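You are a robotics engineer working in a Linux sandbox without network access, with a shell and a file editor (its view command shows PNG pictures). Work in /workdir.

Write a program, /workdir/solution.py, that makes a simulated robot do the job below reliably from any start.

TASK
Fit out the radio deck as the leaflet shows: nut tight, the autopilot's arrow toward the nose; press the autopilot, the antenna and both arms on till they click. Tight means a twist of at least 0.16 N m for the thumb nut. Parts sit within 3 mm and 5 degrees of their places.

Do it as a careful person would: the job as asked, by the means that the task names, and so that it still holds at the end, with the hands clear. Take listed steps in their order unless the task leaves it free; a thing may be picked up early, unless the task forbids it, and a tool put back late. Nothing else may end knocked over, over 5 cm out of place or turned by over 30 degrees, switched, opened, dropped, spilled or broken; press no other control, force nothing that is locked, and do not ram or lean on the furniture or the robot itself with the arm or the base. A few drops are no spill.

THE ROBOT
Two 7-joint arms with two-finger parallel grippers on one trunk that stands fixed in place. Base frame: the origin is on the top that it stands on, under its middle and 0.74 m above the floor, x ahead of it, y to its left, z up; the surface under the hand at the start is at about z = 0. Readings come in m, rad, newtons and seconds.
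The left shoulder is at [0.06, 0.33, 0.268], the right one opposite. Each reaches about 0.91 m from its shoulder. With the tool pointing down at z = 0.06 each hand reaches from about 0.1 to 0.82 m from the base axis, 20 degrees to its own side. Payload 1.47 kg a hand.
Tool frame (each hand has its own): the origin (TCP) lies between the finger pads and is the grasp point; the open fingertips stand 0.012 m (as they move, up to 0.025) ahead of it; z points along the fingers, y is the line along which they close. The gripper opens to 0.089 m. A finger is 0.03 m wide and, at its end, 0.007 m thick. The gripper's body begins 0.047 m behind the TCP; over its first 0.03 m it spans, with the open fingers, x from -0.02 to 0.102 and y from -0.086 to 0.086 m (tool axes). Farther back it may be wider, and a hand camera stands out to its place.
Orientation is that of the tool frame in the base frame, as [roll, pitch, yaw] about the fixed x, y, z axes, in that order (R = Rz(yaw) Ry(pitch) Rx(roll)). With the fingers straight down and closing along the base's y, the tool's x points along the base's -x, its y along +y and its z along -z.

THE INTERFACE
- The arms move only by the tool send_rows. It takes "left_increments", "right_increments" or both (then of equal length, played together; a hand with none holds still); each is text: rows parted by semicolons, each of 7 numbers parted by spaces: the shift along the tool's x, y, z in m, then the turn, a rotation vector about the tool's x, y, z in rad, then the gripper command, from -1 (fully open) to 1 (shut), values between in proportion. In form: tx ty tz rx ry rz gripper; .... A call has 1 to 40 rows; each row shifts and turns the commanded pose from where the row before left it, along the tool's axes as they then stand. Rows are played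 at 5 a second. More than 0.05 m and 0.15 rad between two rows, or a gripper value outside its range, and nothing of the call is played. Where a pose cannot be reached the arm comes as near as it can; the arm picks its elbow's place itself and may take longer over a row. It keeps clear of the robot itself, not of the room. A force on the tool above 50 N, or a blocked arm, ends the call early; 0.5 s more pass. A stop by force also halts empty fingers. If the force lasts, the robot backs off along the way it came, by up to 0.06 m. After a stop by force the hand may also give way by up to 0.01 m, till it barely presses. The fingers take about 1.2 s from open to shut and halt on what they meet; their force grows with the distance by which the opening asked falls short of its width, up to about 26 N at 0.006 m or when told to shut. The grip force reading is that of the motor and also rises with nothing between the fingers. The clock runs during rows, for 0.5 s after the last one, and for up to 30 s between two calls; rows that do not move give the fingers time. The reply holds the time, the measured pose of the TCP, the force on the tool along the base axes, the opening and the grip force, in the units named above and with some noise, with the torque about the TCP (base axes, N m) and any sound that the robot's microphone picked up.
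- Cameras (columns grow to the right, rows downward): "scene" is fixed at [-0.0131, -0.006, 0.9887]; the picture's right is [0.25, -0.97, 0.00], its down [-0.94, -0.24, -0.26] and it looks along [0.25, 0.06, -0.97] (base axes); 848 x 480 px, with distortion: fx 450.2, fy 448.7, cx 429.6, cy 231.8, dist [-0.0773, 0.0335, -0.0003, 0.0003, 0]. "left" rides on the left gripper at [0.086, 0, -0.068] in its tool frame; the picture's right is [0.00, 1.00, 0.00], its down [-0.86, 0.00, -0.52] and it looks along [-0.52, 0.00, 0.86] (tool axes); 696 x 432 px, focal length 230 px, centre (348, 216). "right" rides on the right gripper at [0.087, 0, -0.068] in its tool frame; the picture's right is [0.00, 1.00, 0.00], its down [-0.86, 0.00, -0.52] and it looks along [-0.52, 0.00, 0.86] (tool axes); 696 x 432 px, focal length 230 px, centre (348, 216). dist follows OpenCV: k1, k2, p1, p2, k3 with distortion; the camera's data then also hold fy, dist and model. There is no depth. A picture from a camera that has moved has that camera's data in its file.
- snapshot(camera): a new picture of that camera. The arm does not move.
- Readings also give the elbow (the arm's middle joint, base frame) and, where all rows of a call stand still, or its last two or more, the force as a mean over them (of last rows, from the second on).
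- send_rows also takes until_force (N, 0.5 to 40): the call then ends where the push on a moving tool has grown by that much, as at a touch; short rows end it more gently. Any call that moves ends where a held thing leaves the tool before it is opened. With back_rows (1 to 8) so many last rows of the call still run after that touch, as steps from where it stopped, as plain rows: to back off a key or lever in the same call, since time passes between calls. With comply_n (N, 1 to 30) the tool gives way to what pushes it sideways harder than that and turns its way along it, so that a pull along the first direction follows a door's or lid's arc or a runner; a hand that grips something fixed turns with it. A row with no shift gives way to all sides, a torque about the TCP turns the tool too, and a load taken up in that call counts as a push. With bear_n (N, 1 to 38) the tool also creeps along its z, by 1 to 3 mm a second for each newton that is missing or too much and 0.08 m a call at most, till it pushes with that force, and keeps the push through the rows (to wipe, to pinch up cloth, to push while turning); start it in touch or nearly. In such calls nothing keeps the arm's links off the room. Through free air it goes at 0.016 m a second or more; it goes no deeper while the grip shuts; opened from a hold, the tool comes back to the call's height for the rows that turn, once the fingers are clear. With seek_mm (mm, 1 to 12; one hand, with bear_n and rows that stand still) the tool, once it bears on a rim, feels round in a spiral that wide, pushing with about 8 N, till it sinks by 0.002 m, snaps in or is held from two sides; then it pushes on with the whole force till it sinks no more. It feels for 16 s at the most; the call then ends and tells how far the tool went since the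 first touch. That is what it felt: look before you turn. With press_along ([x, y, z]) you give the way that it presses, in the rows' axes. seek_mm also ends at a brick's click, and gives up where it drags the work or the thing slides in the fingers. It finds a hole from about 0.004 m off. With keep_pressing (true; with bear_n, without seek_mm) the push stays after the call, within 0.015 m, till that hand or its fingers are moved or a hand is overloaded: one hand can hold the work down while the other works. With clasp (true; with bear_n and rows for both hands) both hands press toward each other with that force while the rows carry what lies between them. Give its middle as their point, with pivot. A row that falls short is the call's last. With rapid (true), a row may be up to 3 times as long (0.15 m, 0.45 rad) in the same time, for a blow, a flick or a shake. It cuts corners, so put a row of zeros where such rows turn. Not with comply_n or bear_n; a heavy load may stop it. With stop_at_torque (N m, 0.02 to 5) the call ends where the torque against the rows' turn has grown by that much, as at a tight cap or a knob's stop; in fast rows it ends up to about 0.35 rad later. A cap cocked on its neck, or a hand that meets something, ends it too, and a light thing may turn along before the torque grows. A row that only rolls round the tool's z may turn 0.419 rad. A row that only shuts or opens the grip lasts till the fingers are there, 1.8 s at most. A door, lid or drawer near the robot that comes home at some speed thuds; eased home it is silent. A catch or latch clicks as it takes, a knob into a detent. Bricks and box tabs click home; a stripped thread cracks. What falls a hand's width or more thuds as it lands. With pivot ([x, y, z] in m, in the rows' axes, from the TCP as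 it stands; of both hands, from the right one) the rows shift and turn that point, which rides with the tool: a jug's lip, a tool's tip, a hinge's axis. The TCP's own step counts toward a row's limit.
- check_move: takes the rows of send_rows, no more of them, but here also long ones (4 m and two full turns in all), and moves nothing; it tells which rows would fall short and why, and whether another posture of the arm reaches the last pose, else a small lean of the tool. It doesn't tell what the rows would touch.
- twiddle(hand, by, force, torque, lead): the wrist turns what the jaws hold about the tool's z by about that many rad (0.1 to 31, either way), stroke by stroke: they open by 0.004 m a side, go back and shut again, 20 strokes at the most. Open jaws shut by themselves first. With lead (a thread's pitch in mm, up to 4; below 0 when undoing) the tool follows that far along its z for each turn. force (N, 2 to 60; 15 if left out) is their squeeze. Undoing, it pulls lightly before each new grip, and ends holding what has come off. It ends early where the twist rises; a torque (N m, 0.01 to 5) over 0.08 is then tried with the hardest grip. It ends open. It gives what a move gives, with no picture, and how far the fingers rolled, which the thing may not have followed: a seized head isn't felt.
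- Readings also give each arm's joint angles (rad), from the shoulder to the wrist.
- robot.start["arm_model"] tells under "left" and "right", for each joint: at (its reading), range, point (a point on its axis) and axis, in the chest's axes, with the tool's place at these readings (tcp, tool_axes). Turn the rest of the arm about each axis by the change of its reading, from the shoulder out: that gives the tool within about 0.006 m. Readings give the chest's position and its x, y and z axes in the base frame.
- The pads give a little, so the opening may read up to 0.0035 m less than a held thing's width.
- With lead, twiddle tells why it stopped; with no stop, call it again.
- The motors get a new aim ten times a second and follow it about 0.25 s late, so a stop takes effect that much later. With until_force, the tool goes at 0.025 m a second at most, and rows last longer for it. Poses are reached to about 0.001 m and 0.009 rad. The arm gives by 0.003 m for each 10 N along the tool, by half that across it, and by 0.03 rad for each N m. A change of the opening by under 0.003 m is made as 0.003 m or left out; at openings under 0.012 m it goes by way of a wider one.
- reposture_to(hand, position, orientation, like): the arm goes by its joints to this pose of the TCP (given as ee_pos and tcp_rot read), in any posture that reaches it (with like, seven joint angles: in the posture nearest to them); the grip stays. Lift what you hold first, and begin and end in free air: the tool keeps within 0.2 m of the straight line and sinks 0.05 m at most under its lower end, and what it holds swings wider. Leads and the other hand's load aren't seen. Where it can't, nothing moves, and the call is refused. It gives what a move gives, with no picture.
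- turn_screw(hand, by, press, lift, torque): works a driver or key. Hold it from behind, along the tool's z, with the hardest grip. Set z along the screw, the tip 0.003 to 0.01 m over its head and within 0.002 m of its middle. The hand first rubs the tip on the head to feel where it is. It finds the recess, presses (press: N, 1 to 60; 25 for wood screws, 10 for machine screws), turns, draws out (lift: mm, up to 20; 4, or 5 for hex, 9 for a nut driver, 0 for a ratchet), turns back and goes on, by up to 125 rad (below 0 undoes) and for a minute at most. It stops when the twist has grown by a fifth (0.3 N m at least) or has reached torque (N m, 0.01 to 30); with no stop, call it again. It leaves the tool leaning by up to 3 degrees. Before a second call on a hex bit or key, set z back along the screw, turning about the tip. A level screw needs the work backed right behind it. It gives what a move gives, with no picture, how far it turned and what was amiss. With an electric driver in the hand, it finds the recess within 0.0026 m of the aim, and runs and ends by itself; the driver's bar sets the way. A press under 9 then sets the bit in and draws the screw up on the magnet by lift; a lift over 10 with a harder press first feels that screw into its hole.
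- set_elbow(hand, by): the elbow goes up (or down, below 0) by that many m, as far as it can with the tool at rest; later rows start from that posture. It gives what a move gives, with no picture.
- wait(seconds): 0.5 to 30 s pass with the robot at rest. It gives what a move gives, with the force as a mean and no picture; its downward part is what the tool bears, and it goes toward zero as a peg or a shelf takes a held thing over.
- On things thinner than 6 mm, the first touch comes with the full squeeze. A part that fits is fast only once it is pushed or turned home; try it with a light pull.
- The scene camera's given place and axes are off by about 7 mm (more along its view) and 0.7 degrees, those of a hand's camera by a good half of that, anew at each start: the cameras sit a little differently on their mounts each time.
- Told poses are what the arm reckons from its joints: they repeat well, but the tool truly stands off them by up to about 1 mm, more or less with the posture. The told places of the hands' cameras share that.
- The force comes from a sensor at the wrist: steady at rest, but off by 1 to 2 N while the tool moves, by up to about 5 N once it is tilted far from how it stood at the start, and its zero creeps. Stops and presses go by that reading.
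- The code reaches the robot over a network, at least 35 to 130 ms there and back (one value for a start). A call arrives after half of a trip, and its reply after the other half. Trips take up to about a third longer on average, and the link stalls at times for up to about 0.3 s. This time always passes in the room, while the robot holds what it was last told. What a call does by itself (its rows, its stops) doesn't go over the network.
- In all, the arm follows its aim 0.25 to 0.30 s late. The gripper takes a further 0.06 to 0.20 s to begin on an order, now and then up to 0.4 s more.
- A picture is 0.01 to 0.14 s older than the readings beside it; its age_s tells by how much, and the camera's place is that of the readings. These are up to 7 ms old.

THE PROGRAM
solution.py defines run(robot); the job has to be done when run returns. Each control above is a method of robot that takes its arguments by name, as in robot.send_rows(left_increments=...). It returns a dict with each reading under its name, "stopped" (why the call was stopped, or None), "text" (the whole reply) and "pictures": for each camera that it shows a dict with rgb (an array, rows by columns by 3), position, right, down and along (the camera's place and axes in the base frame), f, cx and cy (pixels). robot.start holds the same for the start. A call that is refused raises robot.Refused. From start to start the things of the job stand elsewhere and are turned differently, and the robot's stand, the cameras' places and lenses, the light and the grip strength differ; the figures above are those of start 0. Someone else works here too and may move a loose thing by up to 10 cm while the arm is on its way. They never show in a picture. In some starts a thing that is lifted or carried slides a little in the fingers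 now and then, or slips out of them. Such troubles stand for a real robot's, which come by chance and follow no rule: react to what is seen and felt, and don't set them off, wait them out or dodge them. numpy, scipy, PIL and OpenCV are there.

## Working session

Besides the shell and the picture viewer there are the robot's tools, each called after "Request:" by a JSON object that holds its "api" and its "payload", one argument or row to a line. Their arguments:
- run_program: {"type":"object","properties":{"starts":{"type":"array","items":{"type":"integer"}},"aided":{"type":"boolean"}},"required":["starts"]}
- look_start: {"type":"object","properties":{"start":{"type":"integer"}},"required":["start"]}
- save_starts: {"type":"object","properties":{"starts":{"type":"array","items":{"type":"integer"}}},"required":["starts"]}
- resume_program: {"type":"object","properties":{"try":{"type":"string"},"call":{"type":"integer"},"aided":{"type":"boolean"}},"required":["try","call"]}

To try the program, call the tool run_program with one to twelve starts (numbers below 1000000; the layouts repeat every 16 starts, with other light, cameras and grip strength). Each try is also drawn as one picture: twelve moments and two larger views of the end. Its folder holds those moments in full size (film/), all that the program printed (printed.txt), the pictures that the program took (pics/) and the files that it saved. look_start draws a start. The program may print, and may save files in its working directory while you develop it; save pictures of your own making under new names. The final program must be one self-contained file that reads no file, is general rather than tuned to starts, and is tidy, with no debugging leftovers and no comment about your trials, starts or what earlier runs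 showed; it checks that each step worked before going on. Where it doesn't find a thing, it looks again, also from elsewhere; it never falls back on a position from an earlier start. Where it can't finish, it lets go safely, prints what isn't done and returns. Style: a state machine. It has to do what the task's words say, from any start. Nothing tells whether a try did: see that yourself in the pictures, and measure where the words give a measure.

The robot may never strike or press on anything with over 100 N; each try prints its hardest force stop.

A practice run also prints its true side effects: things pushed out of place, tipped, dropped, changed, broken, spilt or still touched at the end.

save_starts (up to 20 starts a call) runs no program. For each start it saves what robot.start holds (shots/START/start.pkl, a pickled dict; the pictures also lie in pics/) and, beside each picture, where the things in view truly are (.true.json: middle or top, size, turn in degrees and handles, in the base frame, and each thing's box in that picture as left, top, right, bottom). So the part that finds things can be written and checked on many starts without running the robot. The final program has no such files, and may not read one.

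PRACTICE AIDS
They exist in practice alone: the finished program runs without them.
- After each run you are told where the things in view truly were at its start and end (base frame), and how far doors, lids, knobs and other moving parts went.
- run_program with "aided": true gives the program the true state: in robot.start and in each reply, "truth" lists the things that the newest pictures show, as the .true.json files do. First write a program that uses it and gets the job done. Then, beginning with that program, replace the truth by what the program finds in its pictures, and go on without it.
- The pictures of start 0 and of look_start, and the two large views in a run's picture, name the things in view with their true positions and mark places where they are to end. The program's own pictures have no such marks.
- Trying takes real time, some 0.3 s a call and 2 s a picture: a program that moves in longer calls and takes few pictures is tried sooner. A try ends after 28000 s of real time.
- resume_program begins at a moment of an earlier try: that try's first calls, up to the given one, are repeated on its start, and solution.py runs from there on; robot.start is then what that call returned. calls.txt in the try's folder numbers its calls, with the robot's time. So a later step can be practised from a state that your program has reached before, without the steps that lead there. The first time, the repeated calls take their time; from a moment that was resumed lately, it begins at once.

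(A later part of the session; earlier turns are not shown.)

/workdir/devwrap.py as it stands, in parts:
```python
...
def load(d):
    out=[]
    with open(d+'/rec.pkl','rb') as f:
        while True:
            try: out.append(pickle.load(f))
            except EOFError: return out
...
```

```bash
cd /workdir && cp -r src bak/src_b; ./lg 13 0 "STEP clamp" | grep -v " rp \|^deck\|^hover" | sed 's/ px [0-9]* share [0-9.]* sd.*//' | W=420 cut -c1-420
```

```text
==== STEP clamp bar
move left 0.5 final tip [3.  0.  6.4] z [ 0.  0. -1.] 0.013 0.006 0.003 [0. 0. 0.]
  #58 sr l t=90.5 p=[0.1648, -0.1157, 0.1149] f=[0.2, 0.1, 0.1] w=0.0259
  #60 sr l n=7 {'until_force': 6} t=94.1 p=[0.1646, -0.1155, 0.0512] f=[0.3, -0.2, 0.2] w=0.0259
  #62 sr l n=3 {'until_force': 6} t=95.9 p=[0.1647, -0.1157, 0.031] f=[0.2, 0.0, 0.1] w=0.0259
  #63 sr l t=97.3 p=[0.1646, -0.1157, 0.0311] f=[0.1, 0.1, 0.2] w=0.0129
in hand * [ 0.4  0.5 -0. ] [ 0.  -0.1 -0. ] sup 0.99 agr 0.43
  #65 sr l t=99.4 p=[0.1646, -0.1155, 0.116] f=[0.0, -0.1, 0.2] w=0.0129
in hand * [ 0.6  0.4 -0.4] [ 0.2 -0.1  0.1] sup 0.99 agr 0.52
  #68 sr l t=102.9 p=[0.3031, 0.0454, 0.0957] f=[-0.1, 0.0, 0.2] w=0.0129
in hand * [ 0.2  0.2 -0.3] [-0.3  0.1 -0.3] sup 0.97 agr 0.53
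  #70 sr l n=9 {'until_force': 5} t=106.0 p=[0.3038, 0.0443, 0.0691] f=[-0.3, -0.4, 0.8] w=0.0129 stopped in row 9 (left hand): TOUCH
height [ 0.2 -0.6 -0.2]
  #71 sr l t=107.5 p=[0.3037, 0.045, 0.069] f=[0.0, 0.0, 0.4] w=0.0185
  #72 sr l t=109.0 p=[0.3038, 0.045, 0.1404] f=[-0.2, 0.0, 0.2] w=0.0185
left at [ 0.5  0.5 -0.1] [-1.   0.5 -0.7] sup 0.93 agr 0.59
==== STEP thumb nut
move left 0.0 final tip [0.  0.  8.5] z [ 0.  0. -1.] 0.0253 0.006 0.003 [0. 0. 0.]
  #75 sr l t=113.3 p=[0.394, 0.2548, 0.115] f=[0.0, -0.2, 0.0] w=0.0374
  #77 sr l n=6 {'until_force': 6} t=116.6 p=[0.3939, 0.2552, 0.0585] f=[-0.2, -0.2, 0.1] w=0.0374
TROUBLE the part is not where it was
  #79 sr l t=118.3 p=[0.3941, 0.2553, 0.1155] f=[0.3, 0.0, -0.1] w=0.0374
  #80 sr l t=119.9 p=[0.3942, 0.2552, 0.1154] f=[0.0, -0.2, 0.1] w=0.0889
thumb nut at [ 0.352   0.3341 -0.    ] up 1.00 score 1103 agree 0.59 support 0.98 px 1922 share 1.00
move left 0.0 final tip [0.  0.  8.5] z [ 0.  0. -1.] 0.0253 0.006 0.003 [0. 0. 0.]
  #88 sr l t=135.1 p=[0.3519, 0.3342, 0.1148] f=[0.0, -0.2, 0.2] w=0.0374
  #90 sr l n=6 {'until_force': 6} t=138.4 p=[0.3519, 0.3339, 0.0578] f=[-0.1, 0.1, -0.6] w=0.0374
  #92 sr l n=3 {'until_force': 6} t=140.4 p=[0.3518, 0.3346, 0.0324] f=[0.0, 0.0, 0.3] w=0.0374
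  #93 sr l t=141.8 p=[0.3519, 0.3347, 0.0324] f=[-0.1, -0.3, 0.1] w=0.0245
in hand * [-0.   0.5  0.4] [ 0.1 -0.1 -0.3] sup 0.90 agr 0.58
  #95 sr l t=143.8 p=[0.3518, 0.3345, 0.1173] f=[0.1, -0.3, -0.3] w=0.0245
in hand * [-0.6  0.4  0.7] [-0.1  1.8 -0. ] sup 1.00 agr 0.45
  #98 sr l t=147.1 p=[0.3043, 0.0405, 0.1043] f=[0.1, -0.1, -0.1] w=0.0245
in hand * [-0.1  0.   0.1] [-0.1  0.1 -0. ] sup 1.00 agr 0.45
  #100 sr l n=7 {'until_force': 5} t=149.1 p=[0.304, 0.0398, 0.0951] f=[0.0, -0.2, -0.1] w=0.0245 stopped in row 5 (left hand): TOUCH
height [-0.4 -0.4 10. ]
  #101 twiddle l n=1 {'by': 25, 'force': 15, 'torque': 0.22, 'lead': 1.0} t=212.2 p=[0.3035, 0.0395, 0.0926] f=[-0.4, 0.1, 0.1] w=0.0374  | fingers rolled: 18.5 strokes: 7
twiddle height [-0.9 -0.7  7.5]
  #102 twiddle l n=1 {'by': 25, 'force': 15, 'torque': 0.22, 'lead': 1.0} t=273.9 p=[0.3035, 0.0389, 0.0901] f=[-0.4, 0.1, -0.2] w=0.0374  | fingers rolled: 15.708 strokes: 6
twiddle height [-0.9 -1.3  5. ]
  #103 twiddle l n=1 {'by': 25, 'force': 15, 'torque': 0.22, 'lead': 1.0} t=319.8 p=[0.3033, 0.0392, 0.0884] f=[-0.4, -0.1, -0.1] w=0.0374 the twist at the wrist rose to the torque asked for | fingers rolled: 6.754 strokes: 5 stopped: the twist at the wrist rose to the torque asked for
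twiddle height [-1.1 -1.   3.3]
  #104 sr l t=321.0 p=[0.3033, 0.0392, 0.0883] f=[-0.3, 0.1, -0.3] w=0.0315
  #105 sr l t=322.4 p=[0.3038, 0.0369, 0.1399] f=[-0.1, 0.0, -0.2] w=0.0315
left at [ 0.   0.1 -1. ] [ 0.3 -1.   0.7] sup 0.97 agr 0.36
==== STEP front servo arm
move left 1.1 final tip [-3.   0.   6.2] z [ 0.  0. -1.] 0.012 0.006 0.003 [0. 0. 0.]
  #108 sr l t=325.5 p=[0.1592, 0.0732, 0.1144] f=[-0.2, -0.3, -0.1] w=0.0234
  #110 sr l n=6 {'until_force': 6} t=328.6 p=[0.1603, 0.0736, 0.0628] f=[0.0, 0.0, 0.1] w=0.0234
  #112 sr l n=3 {'until_force': 6} t=330.4 p=[0.16, 0.0741, 0.0453] f=[-0.1, 0.1, 0.3] w=0.0234
  #113 sr l t=331.8 p=[0.16, 0.074, 0.0453] f=[-0.2, 0.0, 0.1] w=0.0119
in hand * [ 0.2  0.5 -0. ] [0.1 0.  0. ] sup 0.90 agr -0.25
  #115 sr l t=333.7 p=[0.16, 0.0738, 0.1159] f=[-0.2, -0.1, -0.1] w=0.0119
in hand * [0.2 0.4 0.1] [ 0.  -0.6 -0.2] sup 0.97 agr 0.22
  #118 sr l t=338.0 p=[0.3219, 0.0726, 0.0908] f=[-0.3, 0.2, 0.1] w=0.0119
in hand * [-0.1  0.  -0.1] [-0.   0.5 -0.1] sup 1.00 agr 0.24
  #120 sr l n=5 {'until_force': 5} t=340.3 p=[0.3226, 0.0718, 0.0789] f=[-0.4, 0.0, 1.1] w=0.0119 stopped in row 5 (left hand): TOUCH
height [ 0.2 -0.2  0.8]
press height [ 0.5 -0.6 -1.3]
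  #122 sr l t=344.0 p=[0.3227, 0.0716, 0.0768] f=[-0.2, 0.0, 0.1] w=0.0175
  #123 sr l t=345.6 p=[0.3224, 0.0723, 0.1283] f=[-0.2, 0.0, 0.0] w=0.0175
left at [ 0.5 -0.2  0.6] [-0.1 -0.1  0.1] sup 1.00 agr 0.53
==== STEP rear servo arm
move left 1.1 final tip [3.  0.  6.2] z [ 0.  0. -1.] 0.012 0.006 0.003 [0. 0. 0.]
  #126 sr l t=349.9 p=[0.1321, -0.0313, 0.1152] f=[-0.3, 0.1, 0.2] w=0.0234
  #128 sr l n=6 {'until_force': 6} t=353.0 p=[0.1329, -0.03, 0.0636] f=[-0.4, -0.1, 0.2] w=0.0234
  #130 sr l n=3 {'until_force': 6} t=354.7 p=[0.1327, -0.0305, 0.0452] f=[-0.2, -0.1, 0.4] w=0.0234
  #131 sr l t=356.1 p=[0.1327, -0.0306, 0.0451] f=[-0.2, -0.1, 0.2] w=0.0119
in hand * [0.1 0.5 0.3] [ 0.  -0.3 -0.1] sup 0.85 agr -0.26
  #133 sr l t=358.0 p=[0.1325, -0.0298, 0.1161] f=[-0.3, -0.1, -0.3] w=0.0119
in hand * [-0.1  0.6  0.5] [ 0.1 -0.4  0.4] sup 0.91 agr 0.03
  #136 sr l t=362.3 p=[0.3226, 0.0095, 0.0907] f=[-0.2, 0.1, -0.1] w=0.0119
in hand * [ 0.1 -0.  -0. ] [ 0.  -0.1 -0.2] sup 1.00 agr 0.31
  #138 sr l n=5 {'until_force': 5} t=364.3 p=[0.3221, 0.0096, 0.0817] f=[-0.8, 0.0, 0.0] w=0.0119 stopped in row 5 (left hand): TOUCH
height [-0.5  0.3  3.5]
  #139 sr l n=2 {'bear_n': 10, 'seek_mm': 4, 'press_along': [-0.006992730839790415, 0.002800538624163999, 0.9999716289469521]} t=372.7 p=[0.321, 0.0098, 0.0787] f=[-0.1, 0.0, 0.9] w=0.0119 stopped in row 2 (left hand): it sank and bears again, or is held from two sides; the commanded pose is now the measured one | the left tool 
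seek height [-1.6  0.5  0.5]
press height [-1.1 -0.3 -1.1]
  #141 sr l t=376.5 p=[0.3214, 0.0092, 0.077] f=[-0.2, -0.1, -0.3] w=0.0175
  #142 sr l t=378.1 p=[0.3197, 0.0108, 0.1263] f=[-0.3, -0.2, -0.4] w=0.0175
left at [-0.1 -0.6  1.2] [-0.9 -1.   1.1] sup 1.00 agr 0.55
==== STEP battery
move left 0.5 final tip [-6.  0.  2.] z [ 0.  0. -1.] 0.034 0.006 0.003 [0. 0. 0.]
  #145 sr l t=382.0 p=[0.4086, 0.1836, 0.1148] f=[-0.5, 0.0, -0.1] w=0.0455
  #147 sr l n=6 {'until_force': 6} t=385.4 p=[0.4084, 0.1837, 0.0573] f=[-0.4, 0.0, -0.3] w=0.0455
  #149 sr l n=4 {'until_force': 6} t=387.7 p=[0.4088, 0.1833, 0.025] f=[-0.5, -0.1, 0.0] w=0.0455
  #150 sr l t=389.1 p=[0.4087, 0.1833, 0.0249] f=[-0.4, -0.2, 0.1] w=0.0339
in hand * [0.3 0.6 0.2] [-0.  -0.2 -0.2] sup 0.88 agr 0.35
  #152 sr l t=391.2 p=[0.4085, 0.1833, 0.1097] f=[-0.8, 0.1, -0.9] w=0.0339
in hand * [ 0.6  0.5 -0. ] [ 0.3 -0.1 -0.1] sup 0.82 agr 0.47
  #155 sr l t=394.8 p=[0.3175, 0.1858, 0.074] f=[-0.1, -0.2, -0.7] w=0.0339
in hand * [-0.   0.1  0.1] [-0.4  0.1 -0.1] sup 0.76 agr 0.49
  #157 sr l n=5 {'until_force': 5} t=396.8 p=[0.3177, 0.1852, 0.0667] f=[-0.5, -1.3, -0.2] w=0.0339 stopped in row 5 (left hand): TOUCH
height [ 0.6 -0.2  7.6]
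  #158 sr l n=2 {'bear_n': 10, 'seek_mm': 4, 'press_along': [0.004868384279246128, -0.0001939939434701899, 0.9999881305299905]} t=399.1 p=[0.3173, 0.1849, 0.059] f=[-1.0, 0.2, 0.8] w=0.0339 stopped in row 2 (left hand): it sank and bears again, or is held from two sides; the commanded pose is now the measured one | the left tool
seek height [ 0.2 -0.5 -0.1]
  #159 sr l t=400.0 p=[0.3174, 0.1848, 0.0589] f=[-0.5, 0.0, 0.2] w=0.0403
  #160 sr l t=401.8 p=[0.3183, 0.1848, 0.1399] f=[-0.3, 0.2, -0.3] w=0.0403
left at [-0.3  0.1 -0.9] [ 0.1  0.5 -0. ] sup 0.94 agr 0.43
==== STEP autopilot
move left 0.9 final tip [0.  0.  5.5] z [ 0.  0. -1.] 0.036 0.006 0.003 [0. 0. 0.]
  #163 sr l t=407.2 p=[0.1749, 0.1405, 0.1154] f=[-0.3, -0.2, 0.0] w=0.0483
  #165 sr l n=6 {'until_force': 6} t=410.7 p=[0.175, 0.1402, 0.0552] f=[-0.4, 0.4, -0.2] w=0.0483
  #167 sr l n=3 {'until_force': 6} t=412.7 p=[0.1753, 0.1399, 0.0298] f=[-0.7, 0.0, -0.1] w=0.0483
  #168 sr l t=413.9 p=[0.1754, 0.1398, 0.0299] f=[-0.6, 0.0, 0.4] w=0.036
in hand * [ 0.4  0.4 -0.7] [0.2 0.9 0.3] sup 0.95 agr 0.53
  #170 sr l t=416.0 p=[0.1752, 0.1398, 0.1154] f=[-0.4, 0.4, -0.6] w=0.036
in hand * [ 0.2  0.4 -0.5] [0.1 0.7 0.3] sup 0.96 agr 0.41
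  #173 sr l t=421.8 p=[0.3119, 0.1249, 0.0761] f=[-0.6, 0.2, -0.5] w=0.036
in hand * [-0.2  0.1  0. ] [-0.   0.4 -0.3] sup 0.78 agr 0.34
  #175 sr l n=4 {'until_force': 5} t=423.8 p=[0.3126, 0.1245, 0.0672] f=[-0.8, -0.1, 1.6] w=0.036 stopped in row 4 (left hand): TOUCH
height [ 0.2 -0.6  2.1]
  #176 sr l n=8 {'bear_n': 30, 'press_along': [0.02262339649038249, -0.0007993494362259252, 0.9997437386509197]} t=425.9 p=[0.3127, 0.124, 0.0659] f=[-12.4, 6.2, 29.3] w=0.036
press height [ 0.3 -1.1  0.8]
  #177 sr l t=427.4 p=[0.3127, 0.124, 0.0658] f=[-0.3, -0.1, 0.1] w=0.042
  #178 sr l t=429.0 p=[0.3145, 0.1253, 0.1294] f=[-0.3, 0.0, 0.3] w=0.042
left at [ 0.4 -0.4  1.6] [-0.5 -1.6  0.1] sup 0.85 agr 0.44
==== STEP antenna
move left 6.2 final tip [-0.7  0.  42.1] z [ 0.7071  0.     -0.7071] 0.042 0.006 0.003 [0. 0. 0.]
  #181 sr l t=435.6 p=[0.3147, 0.3925, 0.1148] f=[-0.6, -0.4, -0.1] w=0.0539
  #183 sr l n=7 {'until_force': 6} t=439.6 p=[0.2626, 0.3742, 0.0633] f=[-0.7, -0.1, -0.4] w=0.0539
  #185 sr l n=4 {'until_force': 6} t=442.1 p=[0.2362, 0.3651, 0.0375] f=[-0.7, -0.3, -0.3] w=0.0539
  #186 sr l t=443.7 p=[0.2371, 0.3658, 0.0377] f=[-0.7, -0.8, 0.4] w=0.0416
in hand * [-0.6  0.6  1.8] [ 0.   0.8 -0.2] sup 0.97 agr 0.41
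  #188 sr l t=445.8 p=[0.236, 0.3659, 0.1226] f=[-0.5, -0.3, -0.6] w=0.0416
in hand * [0.6 0.2 0.4] [ 0.1 -0.6 -0.6] sup 0.58 agr -0.43
in hand  [ 7.5 -0.3 11.9] [ 0.1 -1.4 -0.7] sup 0.24 agr -0.27
in hand  [ 3.4 -0.1  9.7] [ 0. -6.  0.] sup 0.23 agr -0.31
in hand  [ 8.5 -0.1  8.3] [ 0.1 -0.5 -0.7] sup 0.20 agr -0.28
in hand  [-7.7  0.  -5.7] [ 0.   6.2 -0.2] sup 0.04 agr -0.21
in hand  [ 8.9  1.3 11.6] [  0.2 -12.9  -0.7] sup 0.39 agr -0.26
in hand  [-0.3  0.  11.6] [ -0.  -12.3   0.1] sup 0.24 agr -0.32
  #191 sr l t=451.2 p=[0.3289, 0.2389, 0.1198] f=[-0.6, -0.6, -0.1] w=0.0416
in hand * [-0.4  0.2 -0.3] [-0.2 -0.1  1.1] sup 0.89 agr -0.39
  #193 sr l n=9 {'until_force': 5} t=453.2 p=[0.3282, 0.2381, 0.1113] f=[-0.6, -0.7, -0.3] w=0.0416 stopped in row 5 (left hand): TOUCH
height [-0.8 -0.2 15.5]
  #194 sr l n=2 {'bear_n': 10, 'seek_mm': 4, 'press_along': [0.7001136091052971, 0.004590683677448889, 0.7140167084662137]} t=471.5 p=[0.3266, 0.2378, 0.0965] f=[-1.5, -1.8, 9.5] w=0.0413  | the left tool went since the first touch: [-0.0025, -0.0001, -0.0007]
seek height [-2.4 -0.5  0.7]
press height [-0.4 -0.8 -1.6]
  #196 sr l t=475.3 p=[0.3286, 0.2375, 0.0941] f=[-0.5, -0.4, 0.2] w=0.0479
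  #197 sr l t=477.0 p=[0.3697, 0.2254, 0.1314] f=[-0.6, -0.5, -0.1] w=0.0479
left at [ 0.1 -0.   0.3] [-0.3 -0.5  0. ] sup 0.95 agr -0.12
cpu 38.3
```

View /workdir/runs/013_start0/film.png

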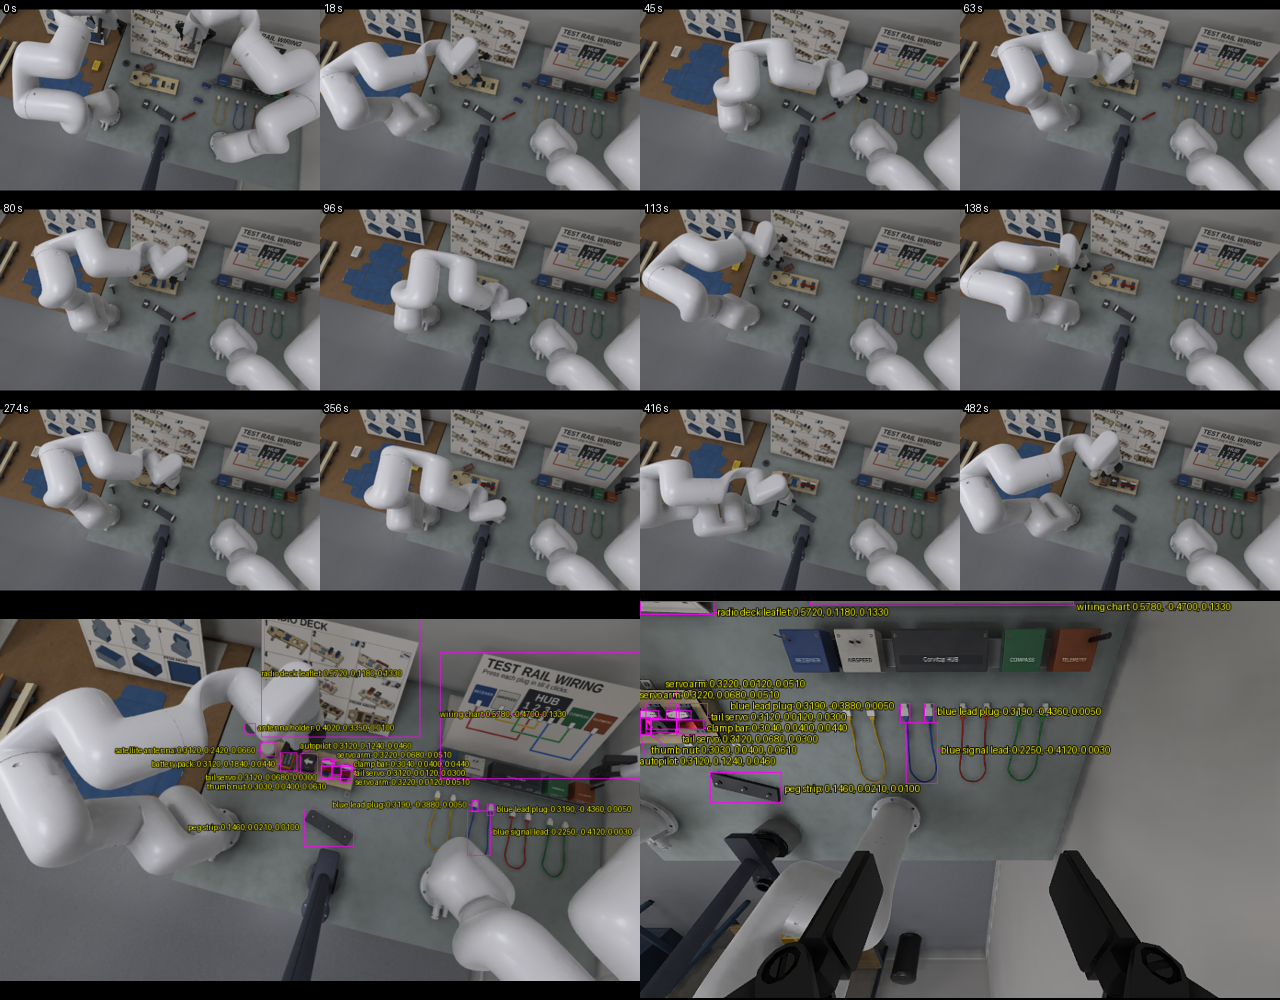

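```bash
cd /workdir && sed -i 's/STATE\\|snap\\|/STATE\\| snap left\\| snap right\\|/' lg && ./py - <<'E'
import devwrap
c=devwrap.load('runs/013_start0')
for n in (100,101,103,120,121,138,139,140,157,158,175,176,193,194,195):
    name,kw,r=c[n]
    print(n,name,{k:v for k,v in kw.items() if 'incr' not in k and k!='press_along'},r['left_ee_pos'],r['left_tcp_rot'],r['left_ft_force'],r['left_torque'],[l[:260] for l in r['text'].split('\n') if not l.startswith(('right','chest','truth','left_','clock','left joints'))], [k for k in r if not k.startswith(('left','right','chest','stopped','text','clock','truth','pictures'))])
for n,(name,kw,r) in enumerate(c):
    if not isinstance(r,str) and any(w in r.get('text','') for w in ('sound','click','heard','thud')): print(n,name)
print([t for t in c[-1][2]['truth'] if t['name'] in('autopilot','thumb nut','servo arm')])
E
```

```text
100 send_rows {'until_force': 5} [0.304, 0.0398, 0.0951] [-3.141, 0.037, -0.791] [0.0, -0.2, -0.1] [0.02, 0.02, 0.0] ["stopped in row 5 (left hand): the force on the tool changed by as much as was asked; the commanded pose now lies on the row's line, as far along as the tool got"] []
101 twiddle {'hand': 'left', 'by': 25, 'force': 15, 'torque': 0.22, 'lead': 1.0} [0.3035, 0.0395, 0.0926] [3.115, -0.03, 2.7] [-0.4, 0.1, 0.1] [-0.01, -0.05, 0.01] ['fingers rolled: 18.5', 'strokes: 7'] ['fingers rolled', 'strokes']
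103 twiddle {'hand': 'left', 'by': 25, 'force': 15, 'torque': 0.22, 'lead': 1.0} [0.3033, 0.0392, 0.0884] [-3.107, 0.028, -0.419] [-0.4, -0.1, -0.1] [0.02, -0.06, -0.01] ['fingers rolled: 6.754', 'strokes: 5', 'stopped: the twist at the wrist rose to the torque asked for'] ['fingers rolled', 'strokes']
120 send_rows {'until_force': 5} [0.3226, 0.0718, 0.0789] [-3.142, 0.0, -1.578] [-0.4, 0.0, 1.1] [0.02, -0.04, 0.0] ["stopped in row 5 (left hand): the force on the tool changed by as much as was asked; the commanded pose now lies on the row's line, as far along as the tool got"] []
121 send_rows {'bear_n': 30} [0.3229, 0.0714, 0.0768] [3.14, -0.004, -1.58] [-9.8, 8.3, 29.0] [0.12, 0.22, -0.06] ['heard: snap'] ['heard']
138 send_rows {'until_force': 5} [0.3221, 0.0096, 0.0817] [-3.138, -0.002, -1.562] [-0.8, 0.0, 0.0] [0.03, -0.07, 0.01] ["stopped in row 5 (left hand): the force on the tool changed by as much as was asked; the commanded pose now lies on the row's line, as far along as the tool got"] []
139 send_rows {'bear_n': 10, 'seek_mm': 4} [0.321, 0.0098, 0.0787] [-3.124, -0.009, -1.557] [-0.1, 0.0, 0.9] [0.0, -0.05, 0.0] ['the left tool went since the first touch: [-0.0013, 0.0005, -0.0032]', 'stopped in row 2 (left hand): it sank and bears again, or is held from two sides; the commanded pose is now the measured one'] ['the left tool went since the first touch']
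140 send_rows {'bear_n': 30} [0.3215, 0.009, 0.0771] [-3.124, -0.009, -1.557] [-9.0, 9.7, 29.6] [0.31, 0.17, 0.01] ['heard: snap'] ['heard']
157 send_rows {'until_force': 5} [0.3177, 0.1852, 0.0667] [3.14, 0.005, -0.001] [-0.5, -1.3, -0.2] [-0.02, -0.06, 0.05] ["stopped in row 5 (left hand): the force on the tool changed by as much as was asked; the commanded pose now lies on the row's line, as far along as the tool got"] []
158 send_rows {'bear_n': 10, 'seek_mm': 4} [0.3173, 0.1849, 0.059] [3.14, 0.005, 0.0] [-1.0, 0.2, 0.8] [0.02, -0.06, 0.02] ['the left tool went since the first touch: [-0.0004, 0.0, -0.007]', 'stopped in row 2 (left hand): it sank and bears again, or is held from two sides; the commanded pose is now the measured one'] ['the left tool went since the first touch']
175 send_rows {'until_force': 5} [0.3126, 0.1245, 0.0672] [-3.141, 0.022, 0.003] [-0.8, -0.1, 1.6] [0.02, -0.13, 0.01] ["stopped in row 4 (left hand): the force on the tool changed by as much as was asked; the commanded pose now lies on the row's line, as far along as the tool got"] []
176 send_rows {'bear_n': 30} [0.3127, 0.124, 0.0659] [3.14, 0.012, 0.002] [-12.4, 6.2, 29.3] [0.12, -0.28, -0.01] [] []
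193 send_rows {'until_force': 5} [0.3282, 0.2381, 0.1113] [-3.134, 0.775, -0.258] [-0.6, -0.7, -0.3] [0.08, -0.06, -0.08] ["stopped in row 5 (left hand): the force on the tool changed by as much as was asked; the commanded pose now lies on the row's line, as far along as the tool got"] []
194 send_rows {'bear_n': 10, 'seek_mm': 4} [0.3266, 0.2378, 0.0965] [-3.117, 0.782, -0.251] [-1.5, -1.8, 9.5] [0.0, 0.21, -0.03] ['the left tool went since the first touch: [-0.0025, -0.0001, -0.0007]'] ['the left tool went since the first touch']
195 send_rows {'bear_n': 30} [0.3286, 0.2375, 0.0942] [-3.114, 0.787, -0.252] [-3.2, 0.7, 27.9] [0.11, 0.44, -0.14] ['heard: snap'] ['heard']
121 send_rows
140 send_rows
195 send_rows
[{'name': 'servo arm', 'centre': [0.322, 0.068, 0.051], 'size': [0.012, 0.036, 0.01], 'yaw': -180.0, 'tilt': 0, 'foot_top_z': [0.046, 0.056]}, {'name': 'servo arm', 'centre': [0.322, 0.012, 0.051], 'size': [0.012, 0.036, 0.01], 'yaw': -179.0, 'tilt': 0, 'foot_top_z': [0.046, 0.056]}, {'name': 'thumb nut', 'centre': [0.303, 0.04, 0.061], 'size': [0.025, 0.025, 0.02], 'yaw': -68.0, 'tilt': 0, 'foot_top_z': [0.051, 0.071]}, {'name': 'autopilot', 'centre': [0.312, 0.124, 0.046], 'size': [0.036, 0.05, 0.017], 'yaw': -90.0, 'tilt': 0, 'foot_top_z': [0.037, 0.054]}]
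```

```bash
cd /workdir && cat > solution.py <<'E'
def run(robot):
    def sr(rows,**k):
        r=robot.send_rows(left_increments=rows,**k)
        print(k,r['clock'],r['left_ee_pos'],r['left_tcp_rot'],r['left_ft_force'],r['left_torque'],r.get('heard'),(r['stopped'] or '')[:90]); return r
    Z='0 0 0 0 0 0 1'
    sr(';'.join([Z]*8),bear_n=8,comply_n=2)
    sr(';'.join([Z]*8),bear_n=20,comply_n=2)
    sr(';'.join([Z]*8),bear_n=30,comply_n=2)
    sr(';'.join([Z]*8),bear_n=37,comply_n=2)
    sr(';'.join([Z]*8),bear_n=37)
E
```

```text
(no output)
```

Request:
{"api": "resume_program", "payload": {
  "try": "013_start0",
  "call": 175
}}

```text
start 0: the program ran to its end; ended at 435 s after 5 calls; force stops 0; side effects: deck pilot is still touched; picture: runs/014_start0/film.png
truly, at the start (base frame, m): tail servo middle [0.27, -0.152, 0.022], turned -102.0 degrees; tail servo middle [0.372, -0.183, 0.022], turned -96.0 degrees; clamp bar middle [0.167, -0.119, 0.007], turned 131.0 degrees; battery pack middle [0.405, 0.187, 0.01], turned 40.0 degrees; servo arm middle [0.163, 0.072, 0.019], turned -108.0 degrees; servo arm middle [0.13, -0.031, 0.019], turned -108.0 degrees; thumb nut middle [0.394, 0.255, 0.01], turned -177.0 degrees; autopilot middle [0.176, 0.139, 0.009], turned 84.0 degrees; satellite antenna middle [0.21, 0.353, 0.021], turned -147.0 degrees; antenna holder middle [0.402, 0.335, 0.01], turned -90.0 degrees; radio deck leaflet middle [0.572, 0.118, 0.133], turned -92.0 degrees; receiver box middle [0.337, 0.51, 0.009], turned 0.0 degrees; blue mailer right lid wing middle [0.342, 0.62, 0.002], turned to 0.0 degrees (shut 90.0, open 0.0); yellow lead plug middle [0.319, -0.272, 0.005], turned -90.0 degrees; blue mailer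 right back ear middle [0.254, 0.61, 0.002], turned to 0.0 degrees (shut 90.0, open 0.0); blue mailer right inner wall middle [0.167, 0.531, 0.002], turned to 0.0 degrees (shut 90.0, open 0.0)
truly, at the end (base frame, m): tail servo middle [0.312, 0.068, 0.03], turned 0.0 degrees; tail servo middle [0.312, 0.012, 0.03], turned 0.0 degrees; clamp bar middle [0.304, 0.04, 0.044], turned 89.0 degrees; battery pack middle [0.312, 0.184, 0.044], turned 90.0 degrees; servo arm middle [0.322, 0.068, 0.051], turned -180.0 degrees; servo arm middle [0.322, 0.012, 0.051], turned -179.0 degrees; thumb nut middle [0.303, 0.04, 0.061], turned -68.0 degrees; autopilot middle [0.312, 0.124, 0.045], turned -90.0 degrees; satellite antenna middle [0.21, 0.353, 0.021], turned -147.0 degrees; peg strip middle [0.146, 0.021, 0.01], turned -108.0 degrees; antenna holder middle [0.402, 0.335, 0.01], turned -90.0 degrees; radio deck leaflet middle [0.572, 0.118, 0.133], turned -92.0 degrees; receiver box middle [0.337, 0.51, 0.009], turned 0.0 degrees; blue lead plug middle [0.319, -0.436, 0.005], turned -90.0 degrees; yellow lead plug middle [0.319, -0.272, 0.005], turned -90.0 degrees; blue lead plug middle [0.319, -0.388, 0.005], turned -90.0 degrees
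truly, parts that move: blue mailer right lid wing turns from 90 (shut) to 0 (open) degrees: 0 at the start, 0 to 0 on the way, 0 at the end; blue mailer right back ear turns from 90 (shut) to 0 (open) degrees: 0 at the start, 0 to 0 on the way, 0 at the end; blue mailer right inner wall turns from 90 (shut) to 0 (open) degrees: 0 at the start, 0 to 0 on the way, 0 at the end; blue mailer right wall top turns from 90 (shut) to 0 (open) degrees: 0 at the start, 0 to 0 on the way, 0 at the end
{'bear_n': 8, 'comply_n': 2} 425.9 [0.3129, 0.1243, 0.067] [3.14, 0.019, 0.004] [-2.0, 1.1, 9.0] [0.04, -0.13, 0.0] None 
{'bear_n': 20, 'comply_n': 2} 428.1 [0.3123, 0.1241, 0.066] [3.138, 0.003, 0.005] [-1.9, 0.3, 21.1] [0.11, -0.1, -0.03] None 
{'bear_n': 30, 'comply_n': 2} 430.3 [0.3121, 0.1242, 0.0658] [3.136, 0.0, 0.005] [-0.5, 0.6, 28.1] [0.18, -0.03, -0.04] snap 
{'bear_n': 37, 'comply_n': 2} 432.5 [0.312, 0.1242, 0.0657] [3.135, -0.006, 0.005] [-0.3, 1.3, 37.8] [0.27, 0.02, -0.08] None 
{'bear_n': 37} 434.7 [0.312, 0.1242, 0.0657] [3.135, -0.006, 0.005] [-0.1, 1.5, 38.0] [0.39, -0.03, 0.05] None
```

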